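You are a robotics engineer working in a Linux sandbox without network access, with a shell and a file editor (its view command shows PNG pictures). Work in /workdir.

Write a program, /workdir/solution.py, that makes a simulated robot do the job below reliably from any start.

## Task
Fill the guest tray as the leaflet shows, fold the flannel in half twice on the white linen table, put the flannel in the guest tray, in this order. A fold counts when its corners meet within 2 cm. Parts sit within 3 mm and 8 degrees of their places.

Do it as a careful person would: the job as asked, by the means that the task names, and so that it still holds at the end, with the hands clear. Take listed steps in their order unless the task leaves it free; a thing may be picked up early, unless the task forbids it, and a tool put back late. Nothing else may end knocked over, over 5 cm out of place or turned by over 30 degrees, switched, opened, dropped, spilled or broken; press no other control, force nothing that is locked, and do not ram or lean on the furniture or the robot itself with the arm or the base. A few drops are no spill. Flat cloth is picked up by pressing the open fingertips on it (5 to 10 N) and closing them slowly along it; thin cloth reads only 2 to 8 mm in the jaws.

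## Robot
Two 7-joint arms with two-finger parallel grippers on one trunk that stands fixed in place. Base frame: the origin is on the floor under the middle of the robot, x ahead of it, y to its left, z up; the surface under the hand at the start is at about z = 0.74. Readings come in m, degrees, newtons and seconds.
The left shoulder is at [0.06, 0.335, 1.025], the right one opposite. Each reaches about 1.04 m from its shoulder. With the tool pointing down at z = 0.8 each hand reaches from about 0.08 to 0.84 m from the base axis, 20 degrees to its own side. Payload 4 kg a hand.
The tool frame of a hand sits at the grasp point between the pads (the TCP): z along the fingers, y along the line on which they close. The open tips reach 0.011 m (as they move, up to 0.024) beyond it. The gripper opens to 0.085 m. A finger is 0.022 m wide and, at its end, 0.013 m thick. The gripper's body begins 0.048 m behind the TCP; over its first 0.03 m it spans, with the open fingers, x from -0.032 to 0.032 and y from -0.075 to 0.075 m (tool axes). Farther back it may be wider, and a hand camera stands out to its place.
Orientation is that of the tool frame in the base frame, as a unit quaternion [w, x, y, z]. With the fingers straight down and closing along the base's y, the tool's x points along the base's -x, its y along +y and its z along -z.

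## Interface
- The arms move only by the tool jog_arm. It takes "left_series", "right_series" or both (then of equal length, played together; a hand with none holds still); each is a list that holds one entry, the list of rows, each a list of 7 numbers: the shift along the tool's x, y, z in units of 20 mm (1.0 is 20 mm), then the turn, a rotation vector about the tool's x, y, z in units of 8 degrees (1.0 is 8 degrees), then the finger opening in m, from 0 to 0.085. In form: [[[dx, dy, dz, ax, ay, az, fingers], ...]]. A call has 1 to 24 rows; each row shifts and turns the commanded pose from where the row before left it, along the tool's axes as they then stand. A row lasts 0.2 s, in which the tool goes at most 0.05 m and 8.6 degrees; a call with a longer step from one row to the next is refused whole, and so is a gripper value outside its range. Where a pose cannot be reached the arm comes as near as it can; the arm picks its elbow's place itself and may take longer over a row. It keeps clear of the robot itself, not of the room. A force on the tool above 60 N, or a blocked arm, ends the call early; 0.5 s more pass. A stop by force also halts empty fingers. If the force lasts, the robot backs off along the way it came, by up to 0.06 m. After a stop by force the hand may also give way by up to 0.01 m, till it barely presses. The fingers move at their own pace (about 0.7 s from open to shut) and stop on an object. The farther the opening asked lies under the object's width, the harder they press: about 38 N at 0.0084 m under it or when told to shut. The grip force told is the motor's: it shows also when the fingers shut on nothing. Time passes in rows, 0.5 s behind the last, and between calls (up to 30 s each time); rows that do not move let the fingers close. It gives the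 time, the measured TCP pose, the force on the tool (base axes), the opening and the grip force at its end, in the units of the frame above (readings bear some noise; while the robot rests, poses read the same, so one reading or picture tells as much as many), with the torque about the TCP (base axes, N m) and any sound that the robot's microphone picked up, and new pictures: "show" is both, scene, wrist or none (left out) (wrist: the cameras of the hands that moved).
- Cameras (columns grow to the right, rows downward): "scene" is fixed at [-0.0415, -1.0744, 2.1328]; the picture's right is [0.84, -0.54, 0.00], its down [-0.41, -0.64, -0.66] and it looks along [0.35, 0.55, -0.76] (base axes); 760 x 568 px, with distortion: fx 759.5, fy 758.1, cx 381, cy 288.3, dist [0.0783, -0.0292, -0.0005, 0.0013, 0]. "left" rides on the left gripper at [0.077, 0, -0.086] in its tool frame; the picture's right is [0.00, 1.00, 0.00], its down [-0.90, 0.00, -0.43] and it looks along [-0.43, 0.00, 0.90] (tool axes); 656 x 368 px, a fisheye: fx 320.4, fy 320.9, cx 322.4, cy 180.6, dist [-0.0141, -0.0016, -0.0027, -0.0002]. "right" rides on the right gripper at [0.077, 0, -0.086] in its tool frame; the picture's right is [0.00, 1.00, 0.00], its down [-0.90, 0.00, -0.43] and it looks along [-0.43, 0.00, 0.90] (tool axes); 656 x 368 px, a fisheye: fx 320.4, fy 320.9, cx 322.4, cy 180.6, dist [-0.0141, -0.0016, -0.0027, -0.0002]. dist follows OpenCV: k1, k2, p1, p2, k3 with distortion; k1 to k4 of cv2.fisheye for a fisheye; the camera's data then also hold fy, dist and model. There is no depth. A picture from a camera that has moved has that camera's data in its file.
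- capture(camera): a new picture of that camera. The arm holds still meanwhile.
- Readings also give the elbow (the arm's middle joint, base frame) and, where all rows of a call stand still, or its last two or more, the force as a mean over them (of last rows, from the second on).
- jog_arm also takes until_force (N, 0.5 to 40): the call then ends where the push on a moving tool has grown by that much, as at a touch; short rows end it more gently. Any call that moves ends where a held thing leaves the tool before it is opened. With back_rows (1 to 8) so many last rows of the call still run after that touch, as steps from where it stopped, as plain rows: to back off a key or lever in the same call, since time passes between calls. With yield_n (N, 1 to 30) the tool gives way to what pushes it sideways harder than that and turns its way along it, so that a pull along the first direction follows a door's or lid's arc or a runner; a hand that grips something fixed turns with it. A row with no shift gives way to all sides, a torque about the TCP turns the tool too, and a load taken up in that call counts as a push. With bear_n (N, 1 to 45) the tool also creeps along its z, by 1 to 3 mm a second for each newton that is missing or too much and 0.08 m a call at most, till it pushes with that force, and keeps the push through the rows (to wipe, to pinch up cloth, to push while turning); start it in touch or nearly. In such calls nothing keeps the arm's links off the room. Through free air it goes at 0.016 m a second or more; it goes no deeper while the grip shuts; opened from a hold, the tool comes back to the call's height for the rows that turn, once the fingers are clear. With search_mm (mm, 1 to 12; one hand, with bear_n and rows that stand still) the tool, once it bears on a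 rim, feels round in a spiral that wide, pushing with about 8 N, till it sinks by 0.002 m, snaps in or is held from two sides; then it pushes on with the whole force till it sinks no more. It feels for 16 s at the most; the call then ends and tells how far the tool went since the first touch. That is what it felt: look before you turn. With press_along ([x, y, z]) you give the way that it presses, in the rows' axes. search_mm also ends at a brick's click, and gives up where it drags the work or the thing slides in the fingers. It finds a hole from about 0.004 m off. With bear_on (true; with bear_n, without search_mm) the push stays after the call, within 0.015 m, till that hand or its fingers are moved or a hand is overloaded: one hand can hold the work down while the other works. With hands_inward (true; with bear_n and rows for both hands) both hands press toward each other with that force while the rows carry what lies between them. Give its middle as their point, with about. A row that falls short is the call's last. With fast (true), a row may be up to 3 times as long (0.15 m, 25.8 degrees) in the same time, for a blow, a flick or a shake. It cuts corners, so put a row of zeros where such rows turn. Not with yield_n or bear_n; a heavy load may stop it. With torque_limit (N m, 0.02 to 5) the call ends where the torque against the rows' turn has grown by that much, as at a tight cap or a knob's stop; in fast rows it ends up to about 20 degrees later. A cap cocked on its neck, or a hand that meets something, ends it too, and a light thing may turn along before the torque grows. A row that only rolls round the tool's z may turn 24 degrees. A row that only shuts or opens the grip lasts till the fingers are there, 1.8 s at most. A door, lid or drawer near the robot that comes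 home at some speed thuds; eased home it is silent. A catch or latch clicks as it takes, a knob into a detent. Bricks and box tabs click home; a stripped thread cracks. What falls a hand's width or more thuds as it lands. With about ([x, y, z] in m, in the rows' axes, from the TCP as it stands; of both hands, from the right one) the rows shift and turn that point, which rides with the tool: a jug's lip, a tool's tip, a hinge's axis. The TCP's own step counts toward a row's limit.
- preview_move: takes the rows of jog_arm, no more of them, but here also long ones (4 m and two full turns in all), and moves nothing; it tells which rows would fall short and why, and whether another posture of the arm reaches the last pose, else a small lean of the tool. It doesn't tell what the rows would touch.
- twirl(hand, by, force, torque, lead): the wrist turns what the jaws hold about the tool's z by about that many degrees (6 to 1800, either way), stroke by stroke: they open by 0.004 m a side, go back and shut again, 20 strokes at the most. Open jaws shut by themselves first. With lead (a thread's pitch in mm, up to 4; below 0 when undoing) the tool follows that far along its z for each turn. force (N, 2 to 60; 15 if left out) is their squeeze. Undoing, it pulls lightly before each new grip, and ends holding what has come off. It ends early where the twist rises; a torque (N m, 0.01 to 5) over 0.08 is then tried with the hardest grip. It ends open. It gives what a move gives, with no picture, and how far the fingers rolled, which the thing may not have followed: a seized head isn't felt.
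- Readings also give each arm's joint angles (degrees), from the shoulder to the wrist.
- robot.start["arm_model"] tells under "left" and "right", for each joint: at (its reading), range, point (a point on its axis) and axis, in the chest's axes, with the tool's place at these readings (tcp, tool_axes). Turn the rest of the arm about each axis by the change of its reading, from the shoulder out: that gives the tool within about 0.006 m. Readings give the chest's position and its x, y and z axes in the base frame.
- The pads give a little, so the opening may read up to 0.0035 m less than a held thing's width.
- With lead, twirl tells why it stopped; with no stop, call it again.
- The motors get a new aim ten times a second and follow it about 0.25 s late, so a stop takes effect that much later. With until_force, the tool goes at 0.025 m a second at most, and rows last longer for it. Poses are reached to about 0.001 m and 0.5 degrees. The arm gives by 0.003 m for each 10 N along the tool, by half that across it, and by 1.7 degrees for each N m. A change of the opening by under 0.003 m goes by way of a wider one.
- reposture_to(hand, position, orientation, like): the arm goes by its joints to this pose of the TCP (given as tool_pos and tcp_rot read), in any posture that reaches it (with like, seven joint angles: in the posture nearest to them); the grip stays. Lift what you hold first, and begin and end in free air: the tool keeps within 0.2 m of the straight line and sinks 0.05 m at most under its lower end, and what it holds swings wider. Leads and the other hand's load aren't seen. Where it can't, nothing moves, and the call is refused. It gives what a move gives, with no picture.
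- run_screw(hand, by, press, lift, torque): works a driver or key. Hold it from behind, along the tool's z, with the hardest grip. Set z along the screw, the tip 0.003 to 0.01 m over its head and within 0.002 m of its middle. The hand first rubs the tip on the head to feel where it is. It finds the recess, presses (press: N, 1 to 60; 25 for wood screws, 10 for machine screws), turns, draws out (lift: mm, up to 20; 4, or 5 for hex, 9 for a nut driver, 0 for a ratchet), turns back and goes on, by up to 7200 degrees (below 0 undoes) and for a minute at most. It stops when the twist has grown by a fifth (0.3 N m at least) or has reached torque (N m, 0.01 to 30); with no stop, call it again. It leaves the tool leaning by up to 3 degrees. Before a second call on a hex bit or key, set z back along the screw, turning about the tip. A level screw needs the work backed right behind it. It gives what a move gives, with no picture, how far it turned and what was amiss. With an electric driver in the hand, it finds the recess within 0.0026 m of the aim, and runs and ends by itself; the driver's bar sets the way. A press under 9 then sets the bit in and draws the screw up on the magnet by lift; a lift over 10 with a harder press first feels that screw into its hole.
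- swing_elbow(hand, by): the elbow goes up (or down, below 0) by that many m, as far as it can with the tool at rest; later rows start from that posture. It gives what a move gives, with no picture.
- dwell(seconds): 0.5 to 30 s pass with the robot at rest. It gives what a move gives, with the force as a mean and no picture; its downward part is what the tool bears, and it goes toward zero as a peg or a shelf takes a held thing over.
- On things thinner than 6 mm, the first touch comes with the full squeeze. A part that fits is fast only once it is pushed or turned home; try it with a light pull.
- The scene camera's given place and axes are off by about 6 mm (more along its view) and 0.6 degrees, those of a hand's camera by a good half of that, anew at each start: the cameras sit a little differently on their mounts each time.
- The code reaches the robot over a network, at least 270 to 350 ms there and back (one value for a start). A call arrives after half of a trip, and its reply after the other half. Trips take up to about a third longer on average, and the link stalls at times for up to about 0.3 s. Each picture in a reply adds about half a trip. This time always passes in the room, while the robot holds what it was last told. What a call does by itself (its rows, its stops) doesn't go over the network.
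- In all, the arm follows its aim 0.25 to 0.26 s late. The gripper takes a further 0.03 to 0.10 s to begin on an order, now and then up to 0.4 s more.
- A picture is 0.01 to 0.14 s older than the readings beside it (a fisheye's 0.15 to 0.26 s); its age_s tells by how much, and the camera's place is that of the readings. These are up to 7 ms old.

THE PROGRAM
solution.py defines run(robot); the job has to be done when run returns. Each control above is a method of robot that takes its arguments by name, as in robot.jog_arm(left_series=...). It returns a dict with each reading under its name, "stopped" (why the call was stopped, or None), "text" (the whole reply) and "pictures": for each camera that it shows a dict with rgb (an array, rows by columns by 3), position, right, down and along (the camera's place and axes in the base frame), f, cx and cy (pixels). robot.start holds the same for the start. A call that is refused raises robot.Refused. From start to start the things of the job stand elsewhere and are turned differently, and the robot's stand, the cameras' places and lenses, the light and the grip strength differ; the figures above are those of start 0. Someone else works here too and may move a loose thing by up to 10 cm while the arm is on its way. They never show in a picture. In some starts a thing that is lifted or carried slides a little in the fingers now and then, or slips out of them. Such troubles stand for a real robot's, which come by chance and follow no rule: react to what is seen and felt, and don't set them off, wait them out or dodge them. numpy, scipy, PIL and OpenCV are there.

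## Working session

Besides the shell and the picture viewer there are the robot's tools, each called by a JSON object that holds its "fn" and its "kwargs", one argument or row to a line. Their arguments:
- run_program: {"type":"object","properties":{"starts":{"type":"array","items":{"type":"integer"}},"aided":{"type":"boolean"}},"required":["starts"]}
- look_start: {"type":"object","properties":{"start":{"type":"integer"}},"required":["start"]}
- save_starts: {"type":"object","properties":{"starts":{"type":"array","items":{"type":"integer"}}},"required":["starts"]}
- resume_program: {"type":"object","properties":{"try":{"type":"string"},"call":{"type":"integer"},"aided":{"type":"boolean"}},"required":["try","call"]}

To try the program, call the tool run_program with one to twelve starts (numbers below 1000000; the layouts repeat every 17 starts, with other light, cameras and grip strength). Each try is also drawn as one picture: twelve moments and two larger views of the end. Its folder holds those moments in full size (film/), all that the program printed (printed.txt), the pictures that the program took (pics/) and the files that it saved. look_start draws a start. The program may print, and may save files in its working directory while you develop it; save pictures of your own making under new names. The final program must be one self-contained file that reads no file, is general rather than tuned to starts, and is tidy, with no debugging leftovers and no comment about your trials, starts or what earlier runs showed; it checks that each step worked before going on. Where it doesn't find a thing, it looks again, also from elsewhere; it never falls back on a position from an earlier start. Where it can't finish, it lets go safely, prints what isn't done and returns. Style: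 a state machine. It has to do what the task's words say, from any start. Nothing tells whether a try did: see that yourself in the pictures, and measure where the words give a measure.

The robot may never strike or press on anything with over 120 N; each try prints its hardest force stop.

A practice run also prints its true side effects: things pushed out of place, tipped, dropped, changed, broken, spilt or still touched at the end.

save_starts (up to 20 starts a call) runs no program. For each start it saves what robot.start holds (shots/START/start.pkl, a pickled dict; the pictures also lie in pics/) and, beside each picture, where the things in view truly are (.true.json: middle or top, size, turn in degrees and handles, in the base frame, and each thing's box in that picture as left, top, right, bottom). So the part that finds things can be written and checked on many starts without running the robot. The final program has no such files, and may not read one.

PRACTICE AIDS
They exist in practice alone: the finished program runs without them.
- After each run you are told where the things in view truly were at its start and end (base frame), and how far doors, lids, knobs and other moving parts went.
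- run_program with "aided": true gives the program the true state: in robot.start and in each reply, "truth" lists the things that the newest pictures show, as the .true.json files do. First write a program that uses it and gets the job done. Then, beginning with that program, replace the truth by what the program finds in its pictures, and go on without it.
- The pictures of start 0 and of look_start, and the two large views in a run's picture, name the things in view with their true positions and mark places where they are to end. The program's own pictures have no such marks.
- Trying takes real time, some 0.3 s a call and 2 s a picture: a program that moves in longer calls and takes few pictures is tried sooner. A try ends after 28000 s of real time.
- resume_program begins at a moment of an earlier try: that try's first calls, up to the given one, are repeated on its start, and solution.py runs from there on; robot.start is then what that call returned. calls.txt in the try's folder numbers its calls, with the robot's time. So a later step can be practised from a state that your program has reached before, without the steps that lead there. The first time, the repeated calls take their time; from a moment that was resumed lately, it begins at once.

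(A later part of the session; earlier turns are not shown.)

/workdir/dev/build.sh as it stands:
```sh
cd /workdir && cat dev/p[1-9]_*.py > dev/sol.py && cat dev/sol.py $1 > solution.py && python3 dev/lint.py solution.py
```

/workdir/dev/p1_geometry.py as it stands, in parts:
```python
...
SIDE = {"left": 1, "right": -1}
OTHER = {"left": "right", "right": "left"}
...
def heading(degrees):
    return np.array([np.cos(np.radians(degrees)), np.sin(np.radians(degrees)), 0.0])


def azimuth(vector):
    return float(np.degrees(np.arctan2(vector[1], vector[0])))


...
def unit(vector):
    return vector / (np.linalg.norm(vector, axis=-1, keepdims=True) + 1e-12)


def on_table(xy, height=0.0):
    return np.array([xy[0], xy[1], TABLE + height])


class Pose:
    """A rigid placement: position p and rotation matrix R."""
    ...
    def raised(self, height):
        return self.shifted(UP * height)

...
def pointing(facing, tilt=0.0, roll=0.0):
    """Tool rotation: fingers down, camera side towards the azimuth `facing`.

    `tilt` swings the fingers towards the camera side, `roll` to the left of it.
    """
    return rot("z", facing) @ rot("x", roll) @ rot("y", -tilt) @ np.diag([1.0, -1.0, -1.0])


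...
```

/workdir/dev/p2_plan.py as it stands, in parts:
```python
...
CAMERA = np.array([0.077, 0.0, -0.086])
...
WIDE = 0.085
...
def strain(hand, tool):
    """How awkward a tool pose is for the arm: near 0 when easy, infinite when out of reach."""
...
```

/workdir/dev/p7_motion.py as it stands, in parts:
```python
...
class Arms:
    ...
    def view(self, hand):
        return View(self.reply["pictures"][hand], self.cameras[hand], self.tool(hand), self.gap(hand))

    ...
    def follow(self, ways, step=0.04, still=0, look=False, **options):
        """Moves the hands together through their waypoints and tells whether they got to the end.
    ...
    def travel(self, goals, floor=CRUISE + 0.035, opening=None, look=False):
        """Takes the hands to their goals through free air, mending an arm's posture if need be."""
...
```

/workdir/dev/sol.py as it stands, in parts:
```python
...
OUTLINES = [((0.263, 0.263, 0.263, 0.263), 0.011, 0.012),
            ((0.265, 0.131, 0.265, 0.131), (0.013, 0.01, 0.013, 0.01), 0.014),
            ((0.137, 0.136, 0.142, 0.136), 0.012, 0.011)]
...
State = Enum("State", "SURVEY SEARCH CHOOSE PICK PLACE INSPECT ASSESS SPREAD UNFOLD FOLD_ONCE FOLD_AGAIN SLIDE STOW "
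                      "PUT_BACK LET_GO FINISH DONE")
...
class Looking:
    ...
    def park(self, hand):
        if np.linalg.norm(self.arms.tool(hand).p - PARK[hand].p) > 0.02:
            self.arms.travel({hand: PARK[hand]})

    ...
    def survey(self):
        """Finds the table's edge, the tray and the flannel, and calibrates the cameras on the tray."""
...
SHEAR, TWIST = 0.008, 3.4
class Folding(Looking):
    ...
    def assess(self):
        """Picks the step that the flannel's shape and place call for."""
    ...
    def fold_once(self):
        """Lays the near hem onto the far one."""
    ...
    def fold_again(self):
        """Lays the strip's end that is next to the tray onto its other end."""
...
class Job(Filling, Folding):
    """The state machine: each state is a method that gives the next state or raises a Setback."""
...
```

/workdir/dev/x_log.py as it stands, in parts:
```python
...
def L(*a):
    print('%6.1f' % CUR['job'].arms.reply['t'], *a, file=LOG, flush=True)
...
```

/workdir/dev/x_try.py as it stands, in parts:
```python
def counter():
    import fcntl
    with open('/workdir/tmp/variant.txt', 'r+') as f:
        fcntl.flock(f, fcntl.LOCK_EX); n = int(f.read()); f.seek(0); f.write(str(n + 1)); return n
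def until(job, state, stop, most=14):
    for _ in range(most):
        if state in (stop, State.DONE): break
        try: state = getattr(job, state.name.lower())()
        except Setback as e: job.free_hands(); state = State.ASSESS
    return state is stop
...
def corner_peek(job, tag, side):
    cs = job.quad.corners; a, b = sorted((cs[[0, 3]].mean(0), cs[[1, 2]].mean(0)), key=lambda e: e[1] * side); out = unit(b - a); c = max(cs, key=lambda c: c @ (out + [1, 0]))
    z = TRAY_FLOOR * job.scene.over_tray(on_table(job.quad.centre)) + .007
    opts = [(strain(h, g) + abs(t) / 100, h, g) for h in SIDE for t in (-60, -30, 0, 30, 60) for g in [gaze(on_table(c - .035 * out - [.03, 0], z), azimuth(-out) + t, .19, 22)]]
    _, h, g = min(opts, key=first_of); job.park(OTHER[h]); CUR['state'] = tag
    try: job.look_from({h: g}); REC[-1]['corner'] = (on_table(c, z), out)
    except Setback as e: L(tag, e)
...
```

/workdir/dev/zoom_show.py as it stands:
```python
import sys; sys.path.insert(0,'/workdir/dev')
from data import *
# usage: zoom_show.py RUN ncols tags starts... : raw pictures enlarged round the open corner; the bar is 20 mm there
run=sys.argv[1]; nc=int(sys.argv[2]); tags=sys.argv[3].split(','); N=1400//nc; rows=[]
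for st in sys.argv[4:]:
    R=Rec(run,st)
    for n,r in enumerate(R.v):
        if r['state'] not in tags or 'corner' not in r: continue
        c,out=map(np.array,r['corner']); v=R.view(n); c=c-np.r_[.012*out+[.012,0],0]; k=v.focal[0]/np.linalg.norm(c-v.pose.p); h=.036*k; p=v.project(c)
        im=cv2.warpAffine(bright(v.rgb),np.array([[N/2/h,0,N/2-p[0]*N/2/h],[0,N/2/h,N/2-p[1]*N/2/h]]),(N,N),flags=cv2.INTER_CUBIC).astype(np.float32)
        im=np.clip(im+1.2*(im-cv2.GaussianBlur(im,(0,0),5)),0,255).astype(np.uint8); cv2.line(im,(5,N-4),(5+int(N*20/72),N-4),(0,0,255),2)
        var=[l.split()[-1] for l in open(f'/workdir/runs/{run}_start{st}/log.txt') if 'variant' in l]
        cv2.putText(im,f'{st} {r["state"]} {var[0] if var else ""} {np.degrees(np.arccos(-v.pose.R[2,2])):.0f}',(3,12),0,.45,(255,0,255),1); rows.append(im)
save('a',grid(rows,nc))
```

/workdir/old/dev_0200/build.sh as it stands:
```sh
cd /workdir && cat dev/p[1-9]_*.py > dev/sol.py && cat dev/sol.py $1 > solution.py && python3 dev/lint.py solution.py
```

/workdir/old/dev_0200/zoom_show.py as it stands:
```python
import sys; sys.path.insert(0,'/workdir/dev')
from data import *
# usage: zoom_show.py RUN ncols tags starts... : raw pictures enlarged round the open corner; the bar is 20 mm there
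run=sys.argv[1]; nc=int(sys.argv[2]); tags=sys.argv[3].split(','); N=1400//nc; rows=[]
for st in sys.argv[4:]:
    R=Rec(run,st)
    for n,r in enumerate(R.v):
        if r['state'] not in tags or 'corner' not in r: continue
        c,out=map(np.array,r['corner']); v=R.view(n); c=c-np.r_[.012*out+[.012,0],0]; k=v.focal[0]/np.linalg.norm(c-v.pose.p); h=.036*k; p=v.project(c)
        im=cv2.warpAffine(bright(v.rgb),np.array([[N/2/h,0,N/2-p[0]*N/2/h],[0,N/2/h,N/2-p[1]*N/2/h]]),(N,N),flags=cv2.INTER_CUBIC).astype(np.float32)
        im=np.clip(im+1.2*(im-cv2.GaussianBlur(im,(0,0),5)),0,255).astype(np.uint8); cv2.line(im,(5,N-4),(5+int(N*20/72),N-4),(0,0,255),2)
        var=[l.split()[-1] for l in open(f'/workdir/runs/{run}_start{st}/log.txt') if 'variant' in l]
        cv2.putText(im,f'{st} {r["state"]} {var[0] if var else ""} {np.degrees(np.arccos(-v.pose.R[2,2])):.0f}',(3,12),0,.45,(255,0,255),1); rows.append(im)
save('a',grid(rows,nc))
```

```bash
cd /workdir && cat >> dev/x_try.py <<'E'
def far_peek(job, tag, side, turn=0):
    cs = job.quad.corners; a, b = sorted((cs[[0, 3]].mean(0), cs[[1, 2]].mean(0)), key=lambda e: e[1] * side); out = unit(b - a); c = max(cs, key=lambda c: c @ (out + [1, 0]))
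    def pose(f):
        R = pointing(f, 0); return Pose(on_table(c - .008 * out - [.008, 0] - .125 * heading(f)[:2], .137) - R @ CAMERA, R)
    want = azimuth(-out - [1, 0]) + turn * side
    opts = [(strain(h, pose(want + t)) + strain(h, pose(want + t).raised(.15)) + abs(t) / 10, h, pose(want + t)) for h in SIDE for t in range(-45, 46, 15)]
    p, h, g = min(opts, key=first_of); job.park(OTHER[h]); CUR['state'] = tag
    try:
        if np.isfinite(p):
            job.arms.travel({h: g.raised(.12)}, opening=WIDE); job.arms.follow({h: [g]}, look=True); job.arms.view(h); REC[-1]['corner'] = (on_table(c, .007), out); job.arms.follow({h: [g.raised(.15)]})
    except Setback as e: L(tag, e)
E
cat > tmp/exp.py <<'E'
_ends = Job.strip_ends
def plan_fold(self, start, end, _f=Job.plan_fold):
    return _f(self, start, end + CUR['e'] * unit(end - start))
Job.plan_fold = plan_fold
def dev_run(job):
    global SHEAR, TWIST
    n = counter(); name, SHEAR, TWIST, CUR['e'] = [('A8/3.4/0', .008, 3.4, 0), ('B8/3.4/-6', .008, 3.4, -.006), ('C6/2.6/-4', .006, 2.6, -.004)][n % 3]; L('variant', name)
    job.survey()
    if not until(job, State.ASSESS, State.FOLD_ONCE, 8): return
    job.fold_once(); job.assess(); corner_peek(job, 'out1', 1); corner_peek(job, 'in1', -1)
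    job.fold_again(); s = job.assess(); corner_peek(job, 'table', 1); far_peek(job, 'far', 1)
    OUTLINES[2] = (OUTLINES[2][0], .03, .03)
    if until(job, State.ASSESS, State.INSPECT, 8): corner_peek(job, 'tray', 1)
E
echo 0 > tmp/variant.txt; sh dev/build.sh "dev/x_log.py dev/x_try.py tmp/exp.py"; cat dev/p7_motion.py; python3 -c "
print([n for n in range(187,230) if n%17 in (0,4,5,8,10,11,12,14)])"
```

```text
# ---------------------------------------------------------------------------
# Moving
# ---------------------------------------------------------------------------

PARK = {hand: Pose((0.42, 0.5 * side, 1.02), pointing(0)) for hand, side in SIDE.items()}


class Arms:
    """The robot's controls, in terms of poses."""

    def __init__(self, robot):
        self.robot, self.reply = robot, robot.start
        self.cameras = {hand: Camera() for hand in SIDE}
        self.opening = {hand: min(WIDE, self.gap(hand)) for hand in SIDE}

    def tool(self, hand):
        w, x, y, z = self.reply[f"{hand}_tcp_rot"]
        return Pose(self.reply[f"{hand}_tool_pos"], Rotation.from_quat([x, y, z, w]).as_matrix())

    def gap(self, hand):
        return self.reply[f"{hand}_finger_gap"]

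    def joints(self, hand):
        return self.reply[f"{hand}_joint angles"]

    def view(self, hand):
        return View(self.reply["pictures"][hand], self.cameras[hand], self.tool(hand), self.gap(hand))

    def wrench(self, hand):
        return np.array([self.reply[f"{hand}_contact_force"], self.reply[f"{hand}_wrist_torque"]])

    def call(self, control, **arguments):
        try:
            self.reply = getattr(self.robot, control)(**arguments)
        except self.robot.Refused as refusal:
            raise Setback(f"{control} was refused: {refusal}") from None

    def follow(self, ways, step=0.04, still=0, look=False, **options):
        """Moves the hands together through their waypoints and tells whether they got to the end.

        A waypoint is a pose, or a pose and the opening to have on the way to it.
        """
        poses = {hand: self.tool(hand) for hand in ways}
        rows = {hand: [] for hand in ways}
        for points in zip(*ways.values()):
            legs = {}
            for hand, point in zip(ways, points):
                goal, opening = point if isinstance(point, tuple) else (point, self.opening[hand])
                legs[hand] = (goal.p - poses[hand].p, Rotation.from_matrix(poses[hand].R.T @ goal.R).as_rotvec())
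                self.opening[hand] = min(WIDE, opening)
            count = max(1, *(int(np.ceil(max(np.linalg.norm(shift) / step, np.linalg.norm(turn) / np.radians(8))))
                             for shift, turn in legs.values()))
            for (hand, (shift, turn)), _ in product(legs.items(), range(count)):
                local = np.r_[poses[hand].R.T @ shift, turn] / count
                poses[hand] = poses[hand] * nudge(local)
                rows[hand].append(([*(local[:3] / 0.02), *(np.degrees(local[3:]) / 8), self.opening[hand]], poses[hand]))
        for hand in ways:
            rows[hand] += [([0] * 6 + [self.opening[hand]], poses[hand])] * max(still, 3 * look)
        total = len(rows[hand])
        calls = np.array_split(np.arange(total), -(-total // 24))
        for call in calls:
            series = {f"{hand}_series": [[[float(v) for v in rows[hand][i][0]] for i in call]] for hand in ways}
            if look and call is calls[-1]:
                series["show"] = "wrist"
            aims = {hand: rows[hand][call[-1]][1] for hand in ways}
            self.call("jog_arm", **series, **options)
            astray = any(np.linalg.norm(self.tool(hand).p - aim.p) > 0.012 or self.tool(hand).angle_to(aim) > 4
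                         for hand, aim in aims.items())
            if self.reply["stopped"] or (astray and "bear_n" not in options):
                return False
        return True

    def move(self, ways, **options):
        if not self.follow(ways, **options):
            raise Setback(self.reply["stopped"] or "an arm fell short")

    def touch(self, hand, goal, force=3.0, step=0.01):
        """Moves slowly towards `goal` and tells whether something was met on the way."""
        return not self.follow({hand: [goal]}, step=step, until_force=force)

    def settle(self, hand, goal):
        """Trims the hand's place till it is right over or at `goal`."""
        for _ in range(4):
            if np.linalg.norm((self.tool(hand).p - goal.p)[:2]) > 0.0005:
                self.move({hand: [goal]}, still=2)

    def grip(self, hand, opening, still=2, look=False):
        self.follow({hand: [(self.tool(hand), opening)]}, still=still, look=look)

    def bear(self, hand, force, way):
        """Lowers the hand, by `way` or so, till it bears down with `force`."""
        tool = self.tool(hand)
        self.move({hand: [tool]}, still=3 + int(way / 0.003), bear_n=force, press_along=(-tool.R[2]).tolist())

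    def way_to(self, hand, goal, floor=0.0):
        """Waypoints to `goal` that keep the TCP at the height `floor` or above on the way."""
        start = self.tool(hand)
        high = [pose.raised(max(0.0, floor - pose.p[2])) for pose in (start, goal)]
        q = self.joints(hand)
        way = sweep(hand, *high, wrist_roll=q[6] + q[4] * np.cos(np.radians(q[5])))
        return high[:1] * bool(floor > start.p[2]) + way + [goal] * bool(floor > goal.p[2])

    def travel(self, goals, floor=CRUISE + 0.035, opening=None, look=False):
        """Takes the hands to their goals through free air, mending an arm's posture if need be."""
        ways = {hand: self.way_to(hand, goal, floor) for hand, goal in goals.items()}
        length = max(map(len, ways.values()))
        ways = {hand: [(pose, self.opening[hand] if opening is None else opening)
                       for pose in way + way[-1:] * (length - len(way))] for hand, way in ways.items()}
        arrived = self.follow(ways, look=look)
        if self.reply["stopped"]:
            raise Setback(self.reply["stopped"])
        if any([self.mend_posture(hand, goal, floor, arrived) for hand, goal in goals.items()]) or not arrived:
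            self.follow({hand: [goal] for hand, goal in goals.items()}, still=2)
            self.move({hand: [goal] for hand, goal in goals.items()}, look=look)

    def poised(self, hand):
        """Whether the elbow is up and no joint is wound near to its end."""
        return bool(np.all(np.abs(self.joints(hand)) < (110, 180, 65, 180, 125, 180, 165)))

    def mend_posture(self, hand, goal, floor, arrived):
        """Raises a drooping elbow and unwinds a twisted arm; tells whether the arm was moved."""
        if arrived and self.poised(hand):
            return False
        self.call("swing_elbow", hand=hand, by=0.4)
        self.grip(hand, self.opening[hand], still=3)
        if self.poised(hand) and (arrived or self.follow({hand: self.way_to(hand, goal, floor)})):
            return True
        high = goal.raised(max(0.0, floor + 0.05 - goal.p[2]))
        self.follow({hand: [self.tool(hand).raised(max(0.0, floor + 0.05 - self.tool(hand).p[2]))]})
        x, y, z, w = Rotation.from_matrix(high.R).as_quat()
        try:
            self.call("reposture_to", hand=hand, position=high.p.tolist(), orientation=[w, x, y, z],
                      like=posture(hand, high)[0].tolist())
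        except Setback:
            if not arrived:
                raise
        return True
[187, 191, 192, 195, 197, 198, 199, 201, 204, 208, 209, 212, 214, 215, 216, 218, 221, 225, 226, 229]
```

{"fn": "run_program", "kwargs": {
  "starts": [187,191,192,195,197,198,199,201,204,208,209,212],
  "aided": true
}}

```text
start 187: the program ran to its end; ended at 277 s after 78 calls; force stops 0; side effects: none; picture: runs/060_start187/film.png
truly, at the start (base frame, m): guest tray middle [0.603, -0.04, 0.754], turned -71.0 degrees; guest soap dish middle [0.428, -0.256, 0.753], turned -95.0 degrees; guest soap middle [0.385, -0.364, 0.751], turned -47.0 degrees; rinsing tumbler middle [0.707, -0.283, 0.783], turned -47.0 degrees; cotton pad jar middle [0.825, -0.258, 0.763], turned 97.0 degrees; jar lid middle [0.529, -0.511, 0.755], turned -13.0 degrees; small shampoo bottle middle [0.563, -0.401, 0.78], turned -155.0 degrees; small conditioner bottle middle [0.699, -0.464, 0.78], turned 71.0 degrees; small lotion bottle middle [0.456, -0.4, 0.78], turned 4.0 degrees; flannel middle [0.632, 0.219, 0.758]; white linen table top [0.685, 0.05, 0.74], turned 90.0 degrees; guest tray top [0.527, -0.065, 0.746], turned -71.0 degrees; guest tray leaflet middle [0.929, 0.05, 0.873], turned -90.0 degrees
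truly, at the end (base frame, m): guest tray middle [0.603, -0.04, 0.754], turned -71.0 degrees; guest soap dish middle [0.428, -0.256, 0.753], turned -95.0 degrees; guest soap middle [0.385, -0.364, 0.751], turned -47.0 degrees; rinsing tumbler middle [0.707, -0.283, 0.783], turned -47.0 degrees; cotton pad jar middle [0.825, -0.258, 0.763], turned 97.0 degrees; jar lid middle [0.529, -0.511, 0.755], turned -13.0 degrees; small shampoo bottle middle [0.563, -0.401, 0.78], turned -155.0 degrees; small conditioner bottle middle [0.699, -0.464, 0.78], turned 71.0 degrees; small lotion bottle middle [0.456, -0.4, 0.78], turned 4.0 degrees; flannel middle [0.529, -0.076, 0.759]; white linen table top [0.685, 0.05, 0.74], turned 90.0 degrees; guest tray top [0.527, -0.065, 0.746], turned -71.0 degrees; guest tray leaflet middle [0.929, 0.05, 0.873], turned -90.0 degrees

start 191: the program ran to its end; ended at 262 s after 72 calls; force stops 0; side effects: none; picture: runs/060_start191/film.png
truly, at the start (base frame, m): guest tray middle [0.714, -0.116, 0.754], turned -78.0 degrees; guest soap dish middle [0.639, -0.347, 0.753], turned -90.0 degrees; guest soap middle [0.591, -0.477, 0.751], turned 9.0 degrees; rinsing tumbler middle [0.775, -0.464, 0.783], turned 20.0 degrees; cotton pad jar middle [0.554, -0.359, 0.763], turned 18.0 degrees; jar lid middle [0.79, -0.34, 0.755], turned -149.0 degrees; small shampoo bottle middle [0.48, -0.493, 0.78], turned 140.0 degrees; small conditioner bottle middle [0.686, -0.477, 0.78], turned 81.0 degrees; small lotion bottle middle [0.619, -0.568, 0.78], turned 48.0 degrees; flannel middle [0.611, 0.119, 0.755]; white linen table top [0.785, -0.05, 0.74], turned 90.0 degrees; guest tray top [0.635, -0.133,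 0.746], turned -78.0 degrees
truly, at the end (base frame, m): guest tray middle [0.714, -0.116, 0.754], turned -78.0 degrees; guest soap dish middle [0.639, -0.347, 0.753], turned -90.0 degrees; guest soap middle [0.591, -0.477, 0.751], turned 9.0 degrees; rinsing tumbler middle [0.775, -0.464, 0.783], turned 20.0 degrees; cotton pad jar middle [0.554, -0.359, 0.763], turned 18.0 degrees; jar lid middle [0.79, -0.34, 0.755], turned -149.0 degrees; small shampoo bottle middle [0.48, -0.493, 0.78], turned 140.0 degrees; small conditioner bottle middle [0.686, -0.477, 0.78], turned 81.0 degrees; small lotion bottle middle [0.619, -0.568, 0.78], turned 48.0 degrees; flannel middle [0.637, -0.141, 0.759]; white linen table top [0.785, -0.05, 0.74], turned 90.0 degrees; guest tray top [0.635, -0.133, 0.746], turned -78.0 degrees; guest tray leaflet middle [1.023, -0.041, 0.873], turned -90.0 degrees

start 192: the program ran to its end; ended at 263 s after 71 calls; force stops 0; side effects: none; picture: runs/060_start192/film.png
truly, at the start (base frame, m): guest tray middle [0.614, -0.087, 0.754], turned 75.0 degrees; guest soap dish middle [0.475, -0.342, 0.753], turned -18.0 degrees; guest soap middle [0.604, -0.548, 0.751], turned -155.0 degrees; rinsing tumbler middle [0.92, -0.328, 0.783], turned -111.0 degrees; cotton pad jar middle [0.573, -0.343, 0.763], turned 11.0 degrees; jar lid middle [0.742, -0.427, 0.755], turned -160.0 degrees; small shampoo bottle middle [0.798, -0.353, 0.78], turned -140.0 degrees; small conditioner bottle middle [0.646, -0.363, 0.78], turned 55.0 degrees; small lotion bottle middle [0.583, -0.422, 0.78], turned 169.0 degrees; flannel middle [0.592, 0.209, 0.755]; white linen table top [0.735, 0.0, 0.74], turned 90.0 degrees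; guest tray top [0.692, -0.107, 0.746], turned 75.0 degrees
truly, at the end (base frame, m): guest tray middle [0.614, -0.087, 0.754], turned 75.0 degrees; guest soap dish middle [0.475, -0.342, 0.753], turned -18.0 degrees; guest soap middle [0.604, -0.548, 0.751], turned -155.0 degrees; rinsing tumbler middle [0.92, -0.328, 0.783], turned -111.0 degrees; cotton pad jar middle [0.573, -0.343, 0.763], turned 11.0 degrees; jar lid middle [0.742, -0.427, 0.755], turned -160.0 degrees; small shampoo bottle middle [0.798, -0.353, 0.78], turned -140.0 degrees; small conditioner bottle middle [0.646, -0.363, 0.78], turned 55.0 degrees; small lotion bottle middle [0.583, -0.422, 0.78], turned 169.0 degrees; flannel middle [0.687, -0.117, 0.758]; guest tray top [0.692, -0.107, 0.746], turned 75.0 degrees; guest tray leaflet middle [0.949, 0.046, 0.873], turned -95.0 degrees

start 195: the program ran to its end; ended at 282 s after 79 calls; force stops 0; side effects: none; picture: runs/060_start195/film.png
truly, at the start (base frame, m): guest tray middle [0.605, -0.124, 0.754], turned -72.0 degrees; guest soap dish middle [0.546, -0.336, 0.753], turned -160.0 degrees; guest soap middle [0.424, -0.413, 0.751], turned -66.0 degrees; rinsing tumbler middle [0.533, -0.446, 0.783], turned 99.0 degrees; cotton pad jar middle [0.413, -0.558, 0.763], turned 98.0 degrees; jar lid middle [0.834, -0.325, 0.755], turned -29.0 degrees; small shampoo bottle middle [0.353, -0.473, 0.78], turned 103.0 degrees; small conditioner bottle middle [0.667, -0.425, 0.78], turned 94.0 degrees; small lotion bottle middle [0.4, -0.347, 0.78], turned -89.0 degrees; flannel middle [0.503, 0.083, 0.757]; white linen table top [0.685, -0.05, 0.74], turned 90.0 degrees; guest tray top [0.528, -0.149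, 0.746], turned -72.0 degrees
truly, at the end (base frame, m): guest tray middle [0.605, -0.124, 0.754], turned -72.0 degrees; guest soap dish middle [0.546, -0.336, 0.753], turned -160.0 degrees; guest soap middle [0.424, -0.413, 0.751], turned -66.0 degrees; rinsing tumbler middle [0.533, -0.446, 0.783], turned 99.0 degrees; cotton pad jar middle [0.413, -0.558, 0.763], turned 98.0 degrees; jar lid middle [0.834, -0.325, 0.755], turned -29.0 degrees; small shampoo bottle middle [0.353, -0.473, 0.78], turned 103.0 degrees; small conditioner bottle middle [0.667, -0.425, 0.78], turned 94.0 degrees; small lotion bottle middle [0.4, -0.347, 0.78], turned -89.0 degrees; flannel middle [0.534, -0.16, 0.758]; white linen table top [0.685, -0.05, 0.74], turned 90.0 degrees; guest tray top [0.528, -0.149, 0.746], turned -72.0 degrees; guest tray leaflet middle [0.928, -0.029, 0.873], turned -90.0 degrees

start 197: the program ran to its end; ended at 269 s after 73 calls; force stops 0; side effects: none; picture: runs/060_start197/film.png
truly, at the start (base frame, m): guest tray middle [0.61, -0.04, 0.754], turned -89.0 degrees; guest soap dish middle [0.522, -0.211, 0.753], turned 70.0 degrees; guest soap middle [0.509, -0.37, 0.751], turned -166.0 degrees; rinsing tumbler middle [0.867, -0.32, 0.783], turned -167.0 degrees; cotton pad jar middle [0.567, -0.453, 0.763], turned -130.0 degrees; jar lid middle [0.689, -0.235, 0.755], turned -103.0 degrees; small shampoo bottle middle [0.772, -0.32, 0.78], turned 60.0 degrees; small conditioner bottle middle [0.581, -0.354, 0.78], turned 81.0 degrees; small lotion bottle middle [0.764, -0.406, 0.78], turned -88.0 degrees; flannel middle [0.645, 0.327, 0.756]; white linen table top [0.735, 0.1, 0.74], turned 90.0 degrees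; guest tray top [0.529, -0.042, 0.746], turned -89.0 degrees
truly, at the end (base frame, m): guest tray middle [0.61, -0.04, 0.754], turned -89.0 degrees; guest soap dish middle [0.522, -0.211, 0.753], turned 70.0 degrees; guest soap middle [0.509, -0.37, 0.751], turned -166.0 degrees; rinsing tumbler middle [0.867, -0.32, 0.783], turned -167.0 degrees; cotton pad jar middle [0.567, -0.453, 0.763], turned -130.0 degrees; jar lid middle [0.689, -0.235, 0.755], turned -103.0 degrees; small shampoo bottle middle [0.772, -0.32, 0.78], turned 60.0 degrees; small conditioner bottle middle [0.581, -0.354, 0.78], turned 81.0 degrees; small lotion bottle middle [0.764, -0.406, 0.78], turned -88.0 degrees; flannel middle [0.535, -0.051, 0.759]; white linen table top [0.735, 0.1, 0.74], turned 90.0 degrees; guest tray top [0.529, -0.042, 0.746], turned -89.0 degrees; guest tray leaflet middle [0.942, 0.031, 0.873], turned -99.0 degrees

start 198: the program ran to its end; ended at 270 s after 74 calls; force stops 0; side effects: none; picture: runs/060_start198/film.png
truly, at the start (base frame, m): guest tray middle [0.601, -0.127, 0.754], turned 86.0 degrees; guest soap dish middle [0.485, -0.381, 0.753], turned -88.0 degrees; guest soap middle [0.536, -0.505, 0.751], turned -166.0 degrees; rinsing tumbler middle [0.736, -0.518, 0.783], turned -176.0 degrees; cotton pad jar middle [0.683, -0.379, 0.763], turned -163.0 degrees; jar lid middle [0.631, -0.511, 0.755], turned 3.0 degrees; small shampoo bottle middle [0.426, -0.59, 0.78], turned 120.0 degrees; small conditioner bottle middle [0.564, -0.391, 0.78], turned -174.0 degrees; small lotion bottle middle [0.471, -0.463, 0.78], turned 19.0 degrees; flannel middle [0.568, 0.195, 0.756]; white linen table top [0.735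, -0.05, 0.74], turned 90.0 degrees; guest tray top [0.682, -0.133, 0.746], turned 86.0 degrees
truly, at the end (base frame, m): guest tray middle [0.601, -0.127, 0.754], turned 86.0 degrees; guest soap dish middle [0.485, -0.381, 0.753], turned -88.0 degrees; guest soap middle [0.536, -0.505, 0.751], turned -166.0 degrees; rinsing tumbler middle [0.736, -0.518, 0.783], turned -176.0 degrees; cotton pad jar middle [0.683, -0.379, 0.763], turned -163.0 degrees; jar lid middle [0.631, -0.511, 0.755], turned 3.0 degrees; small shampoo bottle middle [0.426, -0.59, 0.78], turned 120.0 degrees; small conditioner bottle middle [0.564, -0.391, 0.78], turned -174.0 degrees; small lotion bottle middle [0.471, -0.463, 0.78], turned 19.0 degrees; flannel middle [0.683, -0.147, 0.759]; white linen table top [0.735, -0.05, 0.74], turned 90.0 degrees; guest tray top [0.682, -0.133, 0.746], turned 86.0 degrees; guest tray leaflet middle [0.911, -0.112, 0.873], turned -91.0 degrees

start 199: the program ran to its end; ended at 279 s after 77 calls; force stops 0; side effects: none; picture: runs/060_start199/film.png
truly, at the start (base frame, m): guest tray middle [0.568, -0.06, 0.754], turned -103.0 degrees; guest soap dish middle [0.398, -0.266, 0.753], turned -120.0 degrees; guest soap middle [0.602, -0.375, 0.751], turned -165.0 degrees; rinsing tumbler middle [0.758, -0.337, 0.783], turned 121.0 degrees; cotton pad jar middle [0.669, -0.453, 0.763], turned 61.0 degrees; jar lid middle [0.521, -0.305, 0.755], turned 18.0 degrees; small shampoo bottle middle [0.382, -0.377, 0.78], turned 162.0 degrees; small conditioner bottle middle [0.594, -0.232, 0.78], turned -31.0 degrees; small lotion bottle middle [0.631, -0.302, 0.78], turned -94.0 degrees; flannel middle [0.569,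 0.277, 0.757]; white linen table top [0.685, 0.05, 0.74], turned 90.0 degrees; guest tray top [0.489, -0.043, 0.746], turned -103.0 degrees
truly, at the end (base frame, m): guest tray middle [0.568, -0.06, 0.754], turned -103.0 degrees; guest soap dish middle [0.398, -0.266, 0.753], turned -120.0 degrees; guest soap middle [0.602, -0.375, 0.751], turned -165.0 degrees; rinsing tumbler middle [0.758, -0.337, 0.783], turned 121.0 degrees; cotton pad jar middle [0.669, -0.453, 0.763], turned 61.0 degrees; jar lid middle [0.521, -0.305, 0.755], turned 18.0 degrees; small shampoo bottle middle [0.382, -0.377, 0.78], turned 162.0 degrees; small conditioner bottle middle [0.594, -0.232, 0.78], turned -31.0 degrees; small lotion bottle middle [0.631, -0.302, 0.78], turned -94.0 degrees; flannel middle [0.49, -0.05, 0.758]; white linen table top [0.685, 0.05, 0.74], turned 90.0 degrees; guest tray top [0.489, -0.043, 0.746], turned -103.0 degrees; guest tray leaflet middle [0.908, -0.036, 0.873], turned -88.0 degrees

start 201: the program ran to its end; ended at 278 s after 81 calls; force stops 0; side effects: none; picture: runs/060_start201/film.png
truly, at the start (base frame, m): guest tray middle [0.588, -0.033, 0.754], turned -90.0 degrees; guest soap dish middle [0.39, -0.198, 0.753], turned -8.0 degrees; guest soap middle [0.428, -0.448, 0.751], turned -154.0 degrees; rinsing tumbler middle [0.63, -0.338, 0.783], turned -85.0 degrees; cotton pad jar middle [0.748, -0.402, 0.763], turned 24.0 degrees; jar lid middle [0.48, -0.204, 0.755], turned -6.0 degrees; small shampoo bottle middle [0.627, -0.259, 0.78], turned 81.0 degrees; small conditioner bottle middle [0.528, -0.364, 0.78], turned 97.0 degrees; small lotion bottle middle [0.412, -0.337, 0.78], turned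 -82.0 degrees; flannel middle [0.63, 0.277, 0.755]; white linen table top [0.685, 0.05, 0.74], turned 90.0 degrees; guest tray top [0.507, -0.034, 0.746], turned -90.0 degrees; guest tray leaflet middle [0.911, 0.155, 0.873], turned -91.0 degrees
truly, at the end (base frame, m): guest tray middle [0.588, -0.033, 0.754], turned -90.0 degrees; guest soap dish middle [0.39, -0.198, 0.753], turned -8.0 degrees; guest soap middle [0.428, -0.448, 0.751], turned -154.0 degrees; rinsing tumbler middle [0.63, -0.338, 0.783], turned -85.0 degrees; cotton pad jar middle [0.748, -0.402, 0.763], turned 24.0 degrees; jar lid middle [0.48, -0.204, 0.755], turned -6.0 degrees; small shampoo bottle middle [0.627, -0.259, 0.78], turned 81.0 degrees; small conditioner bottle middle [0.528, -0.364, 0.78], turned 97.0 degrees; small lotion bottle middle [0.412, -0.337, 0.78], turned -82.0 degrees; flannel middle [0.508, -0.045, 0.759]; white linen table top [0.685, 0.05, 0.74], turned 90.0 degrees; guest tray top [0.507, -0.034, 0.746], turned -90.0 degrees; guest tray leaflet middle [0.911, 0.155, 0.873], turned -91.0 degrees

start 204: the program ran to its end; ended at 273 s after 74 calls; force stops 0; side effects: none; picture: runs/060_start204/film.png
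truly, at the start (base frame, m): guest tray middle [0.603, -0.04, 0.754], turned -71.0 degrees; guest soap dish middle [0.428, -0.256, 0.753], turned -95.0 degrees; guest soap middle [0.385, -0.364, 0.751], turned -47.0 degrees; rinsing tumbler middle [0.707, -0.283, 0.783], turned -47.0 degrees; cotton pad jar middle [0.825, -0.258, 0.763], turned 97.0 degrees; jar lid middle [0.529, -0.511, 0.755], turned -13.0 degrees; small shampoo bottle middle [0.563, -0.401, 0.78], turned -155.0 degrees; small conditioner bottle middle [0.699, -0.464, 0.78], turned 71.0 degrees; small lotion bottle middle [0.456, -0.4, 0.78], turned 4.0 degrees; flannel middle [0.632, 0.219, 0.758]; white linen table top [0.685, 0.05, 0.74], turned 90.0 degrees; guest tray top [0.527, -0.065, 0.746], turned -71.0 degrees
truly, at the end (base frame, m): guest tray middle [0.603, -0.04, 0.754], turned -71.0 degrees; guest soap dish middle [0.428, -0.256, 0.753], turned -95.0 degrees; guest soap middle [0.385, -0.364, 0.751], turned -47.0 degrees; rinsing tumbler middle [0.707, -0.283, 0.783], turned -47.0 degrees; cotton pad jar middle [0.825, -0.258, 0.763], turned 97.0 degrees; jar lid middle [0.529, -0.511, 0.755], turned -13.0 degrees; small shampoo bottle middle [0.563, -0.401, 0.78], turned -155.0 degrees; small conditioner bottle middle [0.699, -0.464, 0.78], turned 71.0 degrees; small lotion bottle middle [0.456, -0.4, 0.78], turned 4.0 degrees; flannel middle [0.531, -0.072, 0.758]; white linen table top [0.685, 0.05, 0.74], turned 90.0 degrees; guest tray top [0.527, -0.065, 0.746], turned -71.0 degrees; guest tray leaflet middle [0.929, 0.05, 0.873], turned -90.0 degrees

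start 208: the program ran to its end; ended at 263 s after 70 calls; force stops 0; side effects: none; picture: runs/060_start208/film.png
truly, at the start (base frame, m): guest tray middle [0.714, -0.116, 0.754], turned -78.0 degrees; guest soap dish middle [0.639, -0.347, 0.753], turned -90.0 degrees; guest soap middle [0.591, -0.478, 0.751], turned 9.0 degrees; rinsing tumbler middle [0.775, -0.465, 0.783], turned 20.0 degrees; cotton pad jar middle [0.553, -0.359, 0.763], turned 18.0 degrees; jar lid middle [0.789, -0.34, 0.755], turned -149.0 degrees; small shampoo bottle middle [0.48, -0.494, 0.78], turned 140.0 degrees; small conditioner bottle middle [0.686, -0.477, 0.78], turned 81.0 degrees; small lotion bottle middle [0.619, -0.568, 0.78], turned 48.0 degrees; flannel middle [0.611, 0.118, 0.755]; white linen table top [0.785, -0.05, 0.74], turned 90.0 degrees; guest tray top [0.635, -0.133, 0.746], turned -78.0 degrees
truly, at the end (base frame, m): guest tray middle [0.714, -0.116, 0.754], turned -78.0 degrees; guest soap dish middle [0.639, -0.347, 0.753], turned -90.0 degrees; guest soap middle [0.591, -0.478, 0.751], turned 9.0 degrees; rinsing tumbler middle [0.775, -0.465, 0.783], turned 20.0 degrees; cotton pad jar middle [0.553, -0.359, 0.763], turned 18.0 degrees; jar lid middle [0.789, -0.34, 0.755], turned -149.0 degrees; small shampoo bottle middle [0.48, -0.494, 0.78], turned 140.0 degrees; small conditioner bottle middle [0.686, -0.477, 0.78], turned 81.0 degrees; small lotion bottle middle [0.619, -0.568, 0.78], turned 48.0 degrees; flannel middle [0.636, -0.142, 0.76]; white linen table top [0.785, -0.05, 0.74], turned 90.0 degrees; guest tray top [0.635, -0.133, 0.746], turned -78.0 degrees; guest tray leaflet middle [1.023, -0.042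, 0.873], turned -90.0 degrees

start 209: the program ran to its end; ended at 315 s after 88 calls; force stops 0; side effects: none; picture: runs/060_start209/film.png
truly, at the start (base frame, m): guest tray middle [0.614, -0.087, 0.754], turned 75.0 degrees; guest soap dish middle [0.475, -0.342, 0.753], turned -18.0 degrees; guest soap middle [0.604, -0.548, 0.751], turned -155.0 degrees; rinsing tumbler middle [0.92, -0.328, 0.783], turned -111.0 degrees; cotton pad jar middle [0.573, -0.343, 0.763], turned 11.0 degrees; jar lid middle [0.742, -0.427, 0.755], turned -160.0 degrees; small shampoo bottle middle [0.798, -0.353, 0.78], turned -140.0 degrees; small conditioner bottle middle [0.646, -0.363, 0.78], turned 55.0 degrees; small lotion bottle middle [0.583, -0.422, 0.78], turned 169.0 degrees; flannel middle [0.592, 0.209, 0.755]; white linen table top [0.735, 0.0, 0.74], turned 90.0 degrees; guest tray top [0.692, -0.107, 0.746], turned 75.0 degrees
truly, at the end (base frame, m): guest tray middle [0.614, -0.087, 0.754], turned 75.0 degrees; guest soap dish middle [0.475, -0.342, 0.753], turned -18.0 degrees; guest soap middle [0.604, -0.548, 0.751], turned -155.0 degrees; rinsing tumbler middle [0.92, -0.328, 0.783], turned -111.0 degrees; cotton pad jar middle [0.573, -0.343, 0.763], turned 11.0 degrees; jar lid middle [0.742, -0.427, 0.755], turned -160.0 degrees; small shampoo bottle middle [0.798, -0.353, 0.78], turned -140.0 degrees; small conditioner bottle middle [0.646, -0.363, 0.78], turned 55.0 degrees; small lotion bottle middle [0.583, -0.422, 0.78], turned 169.0 degrees; flannel middle [0.687, -0.126, 0.76]; white linen table top [0.735, 0.0, 0.74], turned 90.0 degrees; guest tray top [0.692, -0.107, 0.746], turned 75.0 degrees; guest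 tray leaflet middle [0.949, 0.046, 0.873], turned -95.0 degrees

start 212: the program ran to its end; ended at 277 s after 78 calls; force stops 0; side effects: none; picture: runs/060_start212/film.png
truly, at the start (base frame, m): guest tray middle [0.605, -0.124, 0.754], turned -72.0 degrees; guest soap dish middle [0.546, -0.336, 0.753], turned -160.0 degrees; guest soap middle [0.424, -0.413, 0.751], turned -66.0 degrees; rinsing tumbler middle [0.533, -0.446, 0.783], turned 99.0 degrees; cotton pad jar middle [0.413, -0.558, 0.763], turned 98.0 degrees; jar lid middle [0.834, -0.325, 0.755], turned -29.0 degrees; small shampoo bottle middle [0.353, -0.473, 0.78], turned 103.0 degrees; small conditioner bottle middle [0.667, -0.425, 0.78], turned 94.0 degrees; small lotion bottle middle [0.4, -0.347, 0.78], turned -89.0 degrees; flannel middle [0.503, 0.083, 0.757]; white linen table top [0.685, -0.05, 0.74], turned 90.0 degrees; guest tray top [0.528, -0.149, 0.746], turned -72.0 degrees
truly, at the end (base frame, m): guest tray middle [0.605, -0.124, 0.754], turned -72.0 degrees; guest soap dish middle [0.546, -0.336, 0.753], turned -160.0 degrees; guest soap middle [0.424, -0.413, 0.751], turned -66.0 degrees; rinsing tumbler middle [0.533, -0.446, 0.783], turned 99.0 degrees; cotton pad jar middle [0.413, -0.558, 0.763], turned 98.0 degrees; jar lid middle [0.834, -0.325, 0.755], turned -29.0 degrees; small shampoo bottle middle [0.353, -0.473, 0.78], turned 103.0 degrees; small conditioner bottle middle [0.667, -0.425, 0.78], turned 94.0 degrees; small lotion bottle middle [0.4, -0.347, 0.78], turned -89.0 degrees; flannel middle [0.523, -0.154, 0.759]; white linen table top [0.685, -0.05, 0.74], turned 90.0 degrees; guest tray top [0.528, -0.149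, 0.746], turned -72.0 degrees; guest tray leaflet middle [0.928, -0.029, 0.873], turned -90.0 degrees
```

```bash
cd /workdir; for s in 187 191 192 195 197 198 199 201 204 208 209 212; do echo "$s $(grep -h variant runs/060_start$s/log.txt | awk '{print $3}')"; done | sort -k2 | tee tmp/o.txt; S=$(awk '{print $1}' tmp/o.txt); for s in $S; do echo $s; grep -h " quad [12]\|SETBACK" runs/060_start$s/log.txt | cut -c8-100; done; python3 dev/zoom_show.py 060 6 out1,in1 $S
```

```text
187 A8/3.4/0
191 A8/3.4/0
198 A8/3.4/0
199 A8/3.4/0
201 B8/3.4/-6
204 B8/3.4/-6
208 B8/3.4/-6
212 B8/3.4/-6
192 C6/2.6/-4
195 C6/2.6/-4
197 C6/2.6/-4
209 C6/2.6/-4
187
  quad 1 [610.8 298.3] [264.4 139.3 273.9 126.7] yaw 1.1 blunt 0 ragged 15.5 area 0.50 UNFOLD
  quad 2 [610.2 356.5] [133.8 134.0 145.5 137.9] yaw 2.3 blunt 0 ragged 6.5 area 0.26 SLIDE
  quad 2 [609.4 357.8] [134.0 134.2 145.4 137.3] yaw 2.4 blunt 0 ragged 7.0 area 0.26 SLIDE
  quad 2 [453.5 155.0] [134.1 132.7 145.2 138.5] yaw 17.8 blunt 0 ragged 7.2 area 0.26 STOW
  quad 2 [529.0 -78.5] [132.7 133.9 143.9 142.7] yaw 20.4 blunt 0 ragged 8.2 area 0.27 INSPEC
191
  quad 1 [692.1 209.2] [266.2 133.5 270.9 133.3] yaw 0.7 blunt 0 ragged 10.8 area 0.50 FOLD_A
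  quad 2 [689.6 271.4] [130.5 133.2 156.2 144.1] yaw 1.9 blunt 0 ragged 8.1 area 0.28 UNFOLD
  quad 2 [690.0 271.7] [130.4 134.5 156.6 143.0] yaw 1.8 blunt 0 ragged 8.2 area 0.28 SLIDE
  quad 2 [585.3 97.3] [131.5 132.5 156.6 144.9] yaw 12.9 blunt 0 ragged 8.3 area 0.28 STOW
  quad 2 [633.8 -142.6] [134.7 134.5 153.2 145.9] yaw 16.0 blunt 0 ragged 5.9 area 0.28 INSPE
198
  quad 1 [663.7 184.1] [269.1 138.7 258.6 126.2] yaw -0.9 blunt 0 ragged 13.4 area 0.49 FOLD_
  quad 2 [662.2 244.0] [131.3 134.0 138.0 137.1] yaw 0.1 blunt 0 ragged 3.7 area 0.26 SLIDE
  quad 2 [662.3 244.3] [132.6 133.8 136.5 137.0] yaw 0.8 blunt 0 ragged 3.4 area 0.26 SLIDE
  quad 2 [698.5 96.2] [132.3 131.2 138.3 139.5] yaw -3.4 blunt 0 ragged 3.7 area 0.26 STOW
  quad 2 [680.8 -148.2] [137.9 134.9 142.9 141.2] yaw -1.0 blunt 0 ragged 7.4 area 0.27 INSPE
199
  quad 1 [604.1 271.3] [266.5 135.8 274.7 129.0] yaw 2.3 blunt 0 ragged 13.5 area 0.50 FOLD_A
  quad 2 [604.3 332.3] [135.4 134.3 148.3 132.3] yaw 1.6 blunt 0 ragged 5.4 area 0.27 SLIDE
  quad 2 [604.3 332.7] [136.3 134.1 147.9 132.7] yaw 1.5 blunt 0 ragged 5.7 area 0.27 SLIDE
  quad 2 [539.1 186.5] [136.2 134.4 149.0 132.4] yaw -11.9 blunt 0 ragged 6.8 area 0.27 STOW
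  quad 2 [487.3 -50.3] [139.4 134.6 150.2 137.6] yaw -13.3 blunt 0 ragged 4.6 area 0.28 INSPE
201
  quad 1 [608.0 247.4] [268.2 136.3 260.2 127.3] yaw -1.6 blunt 0 ragged 10.9 area 0.49 FOLD_
  quad 2 [609.0 301.6] [134.7 134.9 135.6 134.6] yaw 0.2 blunt 0 ragged 4.0 area 0.26 SLIDE
  quad 2 [609.2 301.6] [134.7 134.3 135.6 134.5] yaw 0.2 blunt 0 ragged 4.0 area 0.25 SLIDE
  quad 2 [503.7 196.2] [134.0 132.6 136.4 135.9] yaw -0.6 blunt 0 ragged 4.7 area 0.25 STOW
  quad 2 [504.0 -45.5] [141.5 137.0 143.0 139.8] yaw -0.5 blunt 0 ragged 7.8 area 0.27 INSPEC
204
  quad 1 [608.7 295.6] [266.5 137.6 268.9 128.2] yaw 0.4 blunt 0 ragged 13.8 area 0.49 FOLD_A
  quad 2 [609.3 347.6] [131.0 133.1 149.1 136.5] yaw 1.7 blunt 0 ragged 3.8 area 0.26 SLIDE
  quad 2 [609.1 348.0] [131.2 132.5 149.5 136.9] yaw 1.6 blunt 0 ragged 4.4 area 0.26 SLIDE
  quad 2 [455.0 155.2] [131.4 131.8 150.0 137.9] yaw 19.4 blunt 0 ragged 4.3 area 0.27 STOW
  quad 2 [528.1 -74.1] [136.1 131.9 149.0 138.5] yaw 16.0 blunt 0 ragged 2.9 area 0.27 INSPEC
208
  quad 1 [700.5 199.3] [266.0 136.0 269.0 129.9] yaw 10.0 blunt 0 ragged 11.9 area 0.50 FOLD_
  quad 2 [685.3 258.8] [137.4 137.7 146.7 135.5] yaw 7.5 blunt 0 ragged 5.0 area 0.27 SLIDE
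  quad 2 [685.4 259.5] [137.7 138.2 146.7 135.6] yaw 7.9 blunt 0 ragged 4.6 area 0.27 SLIDE
  quad 2 [587.7 94.1] [137.7 137.7 147.2 136.3] yaw 11.1 blunt 0 ragged 4.5 area 0.27 STOW
  quad 2 [632.8 -139.5] [140.5 138.7 148.8 139.6] yaw 16.4 blunt 0 ragged 4.8 area 0.28 INSPE
212
  quad 1 [608.8 212.3] [267.7 137.0 271.2 133.7] yaw 2.2 blunt 0 ragged 12.3 area 0.51 FOLD_A
  quad 2 [607.1 272.3] [134.0 136.4 145.7 136.5] yaw 2.1 blunt 0 ragged 9.9 area 0.26 SLIDE
  quad 2 [607.4 272.3] [134.5 136.3 145.2 136.6] yaw 2.3 blunt 0 ragged 8.8 area 0.27 SLIDE
  quad 2 [456.9 72.7] [134.1 134.9 145.4 137.8] yaw 15.5 blunt 0 ragged 9.7 area 0.26 STOW
  quad 2 [522.7 -152.8] [140.0 137.8 141.6 140.9] yaw 15.2 blunt 0 ragged 7.7 area 0.27 INSPE
192
  quad 1 [650.9 259.7] [265.7 135.7 267.8 128.2] yaw -0.4 blunt 0 ragged 12.5 area 0.49 FOLD_
  quad 2 [653.5 315.1] [134.7 134.9 142.5 137.4] yaw -0.2 blunt 0 ragged 4.4 area 0.26 SLIDE
  quad 2 [653.5 315.2] [134.6 134.6 142.6 137.3] yaw -0.3 blunt 0 ragged 4.5 area 0.26 SLIDE
  quad 2 [750.9 118.4] [134.2 134.7 143.4 136.5] yaw -13.6 blunt 0 ragged 5.4 area 0.26 STOW
  quad 2 [682.2 -117.8] [135.1 135.2 144.9 140.2] yaw -11.7 blunt 0 ragged 4.5 area 0.27 INSP
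195
  quad 1 [605.0 215.6] [266.4 133.6 273.1 131.6] yaw 1.0 blunt 0 ragged 12.8 area 0.50 FOLD_A
  quad 2 [606.2 275.5] [134.6 134.4 144.2 136.2] yaw -0.1 blunt 0 ragged 3.6 area 0.26 SLIDE
  quad 2 [606.2 276.1] [134.6 133.4 144.1 136.5] yaw -0.4 blunt 0 ragged 4.0 area 0.26 SLIDE
  quad 2 [456.6 70.8] [135.4 132.8 143.2 137.0] yaw 17.6 blunt 0 ragged 4.7 area 0.26 STOW
  quad 2 [532.9 -162.7] [136.6 131.4 147.3 138.8] yaw 14.0 blunt 0 ragged 4.5 area 0.27 INSPE
197
  quad 1 [630.7 262.9] [265.7 134.9 267.3 127.2] yaw -0.4 blunt 0 ragged 8.0 area 0.49 FOLD_A
  quad 2 [630.4 329.8] [136.8 138.3 136.1 138.1] yaw -1.2 blunt 0 ragged 3.5 area 0.26 SLIDE
  quad 2 [630.5 329.8] [137.1 138.2 136.5 138.6] yaw -1.3 blunt 0 ragged 3.5 area 0.26 SLIDE
  quad 2 [522.7 189.9] [136.9 135.1 137.7 140.0] yaw 2.4 blunt 0 ragged 3.4 area 0.26 STOW
  quad 2 [532.9 -53.0] [143.1 137.2 141.2 136.7] yaw -4.0 blunt 0 ragged 4.2 area 0.27 INSPEC
209
  quad 1 [650.0 239.4] [268.2 130.9 264.3 131.3] yaw 2.9 blunt 0 ragged 2.6 area 0.49 FOLD_AG
  quad 2 [645.7 319.9] [134.6 139.3 143.8 134.0] yaw 1.8 blunt 0 ragged 3.3 area 0.27 SLIDE
  quad 2 [645.9 318.9] [135.4 139.6 144.4 133.1] yaw 1.9 blunt 0 ragged 4.1 area 0.27 SLIDE
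  quad 2 [749.1 117.6] [134.3 138.3 144.1 136.2] yaw -13.6 blunt 0 ragged 4.5 area 0.27 STOW
  quad 2 [683.4 -124.8] [136.1 138.8 145.2 141.8] yaw -8.6 blunt 0 ragged 8.1 area 0.27 INSPE
```

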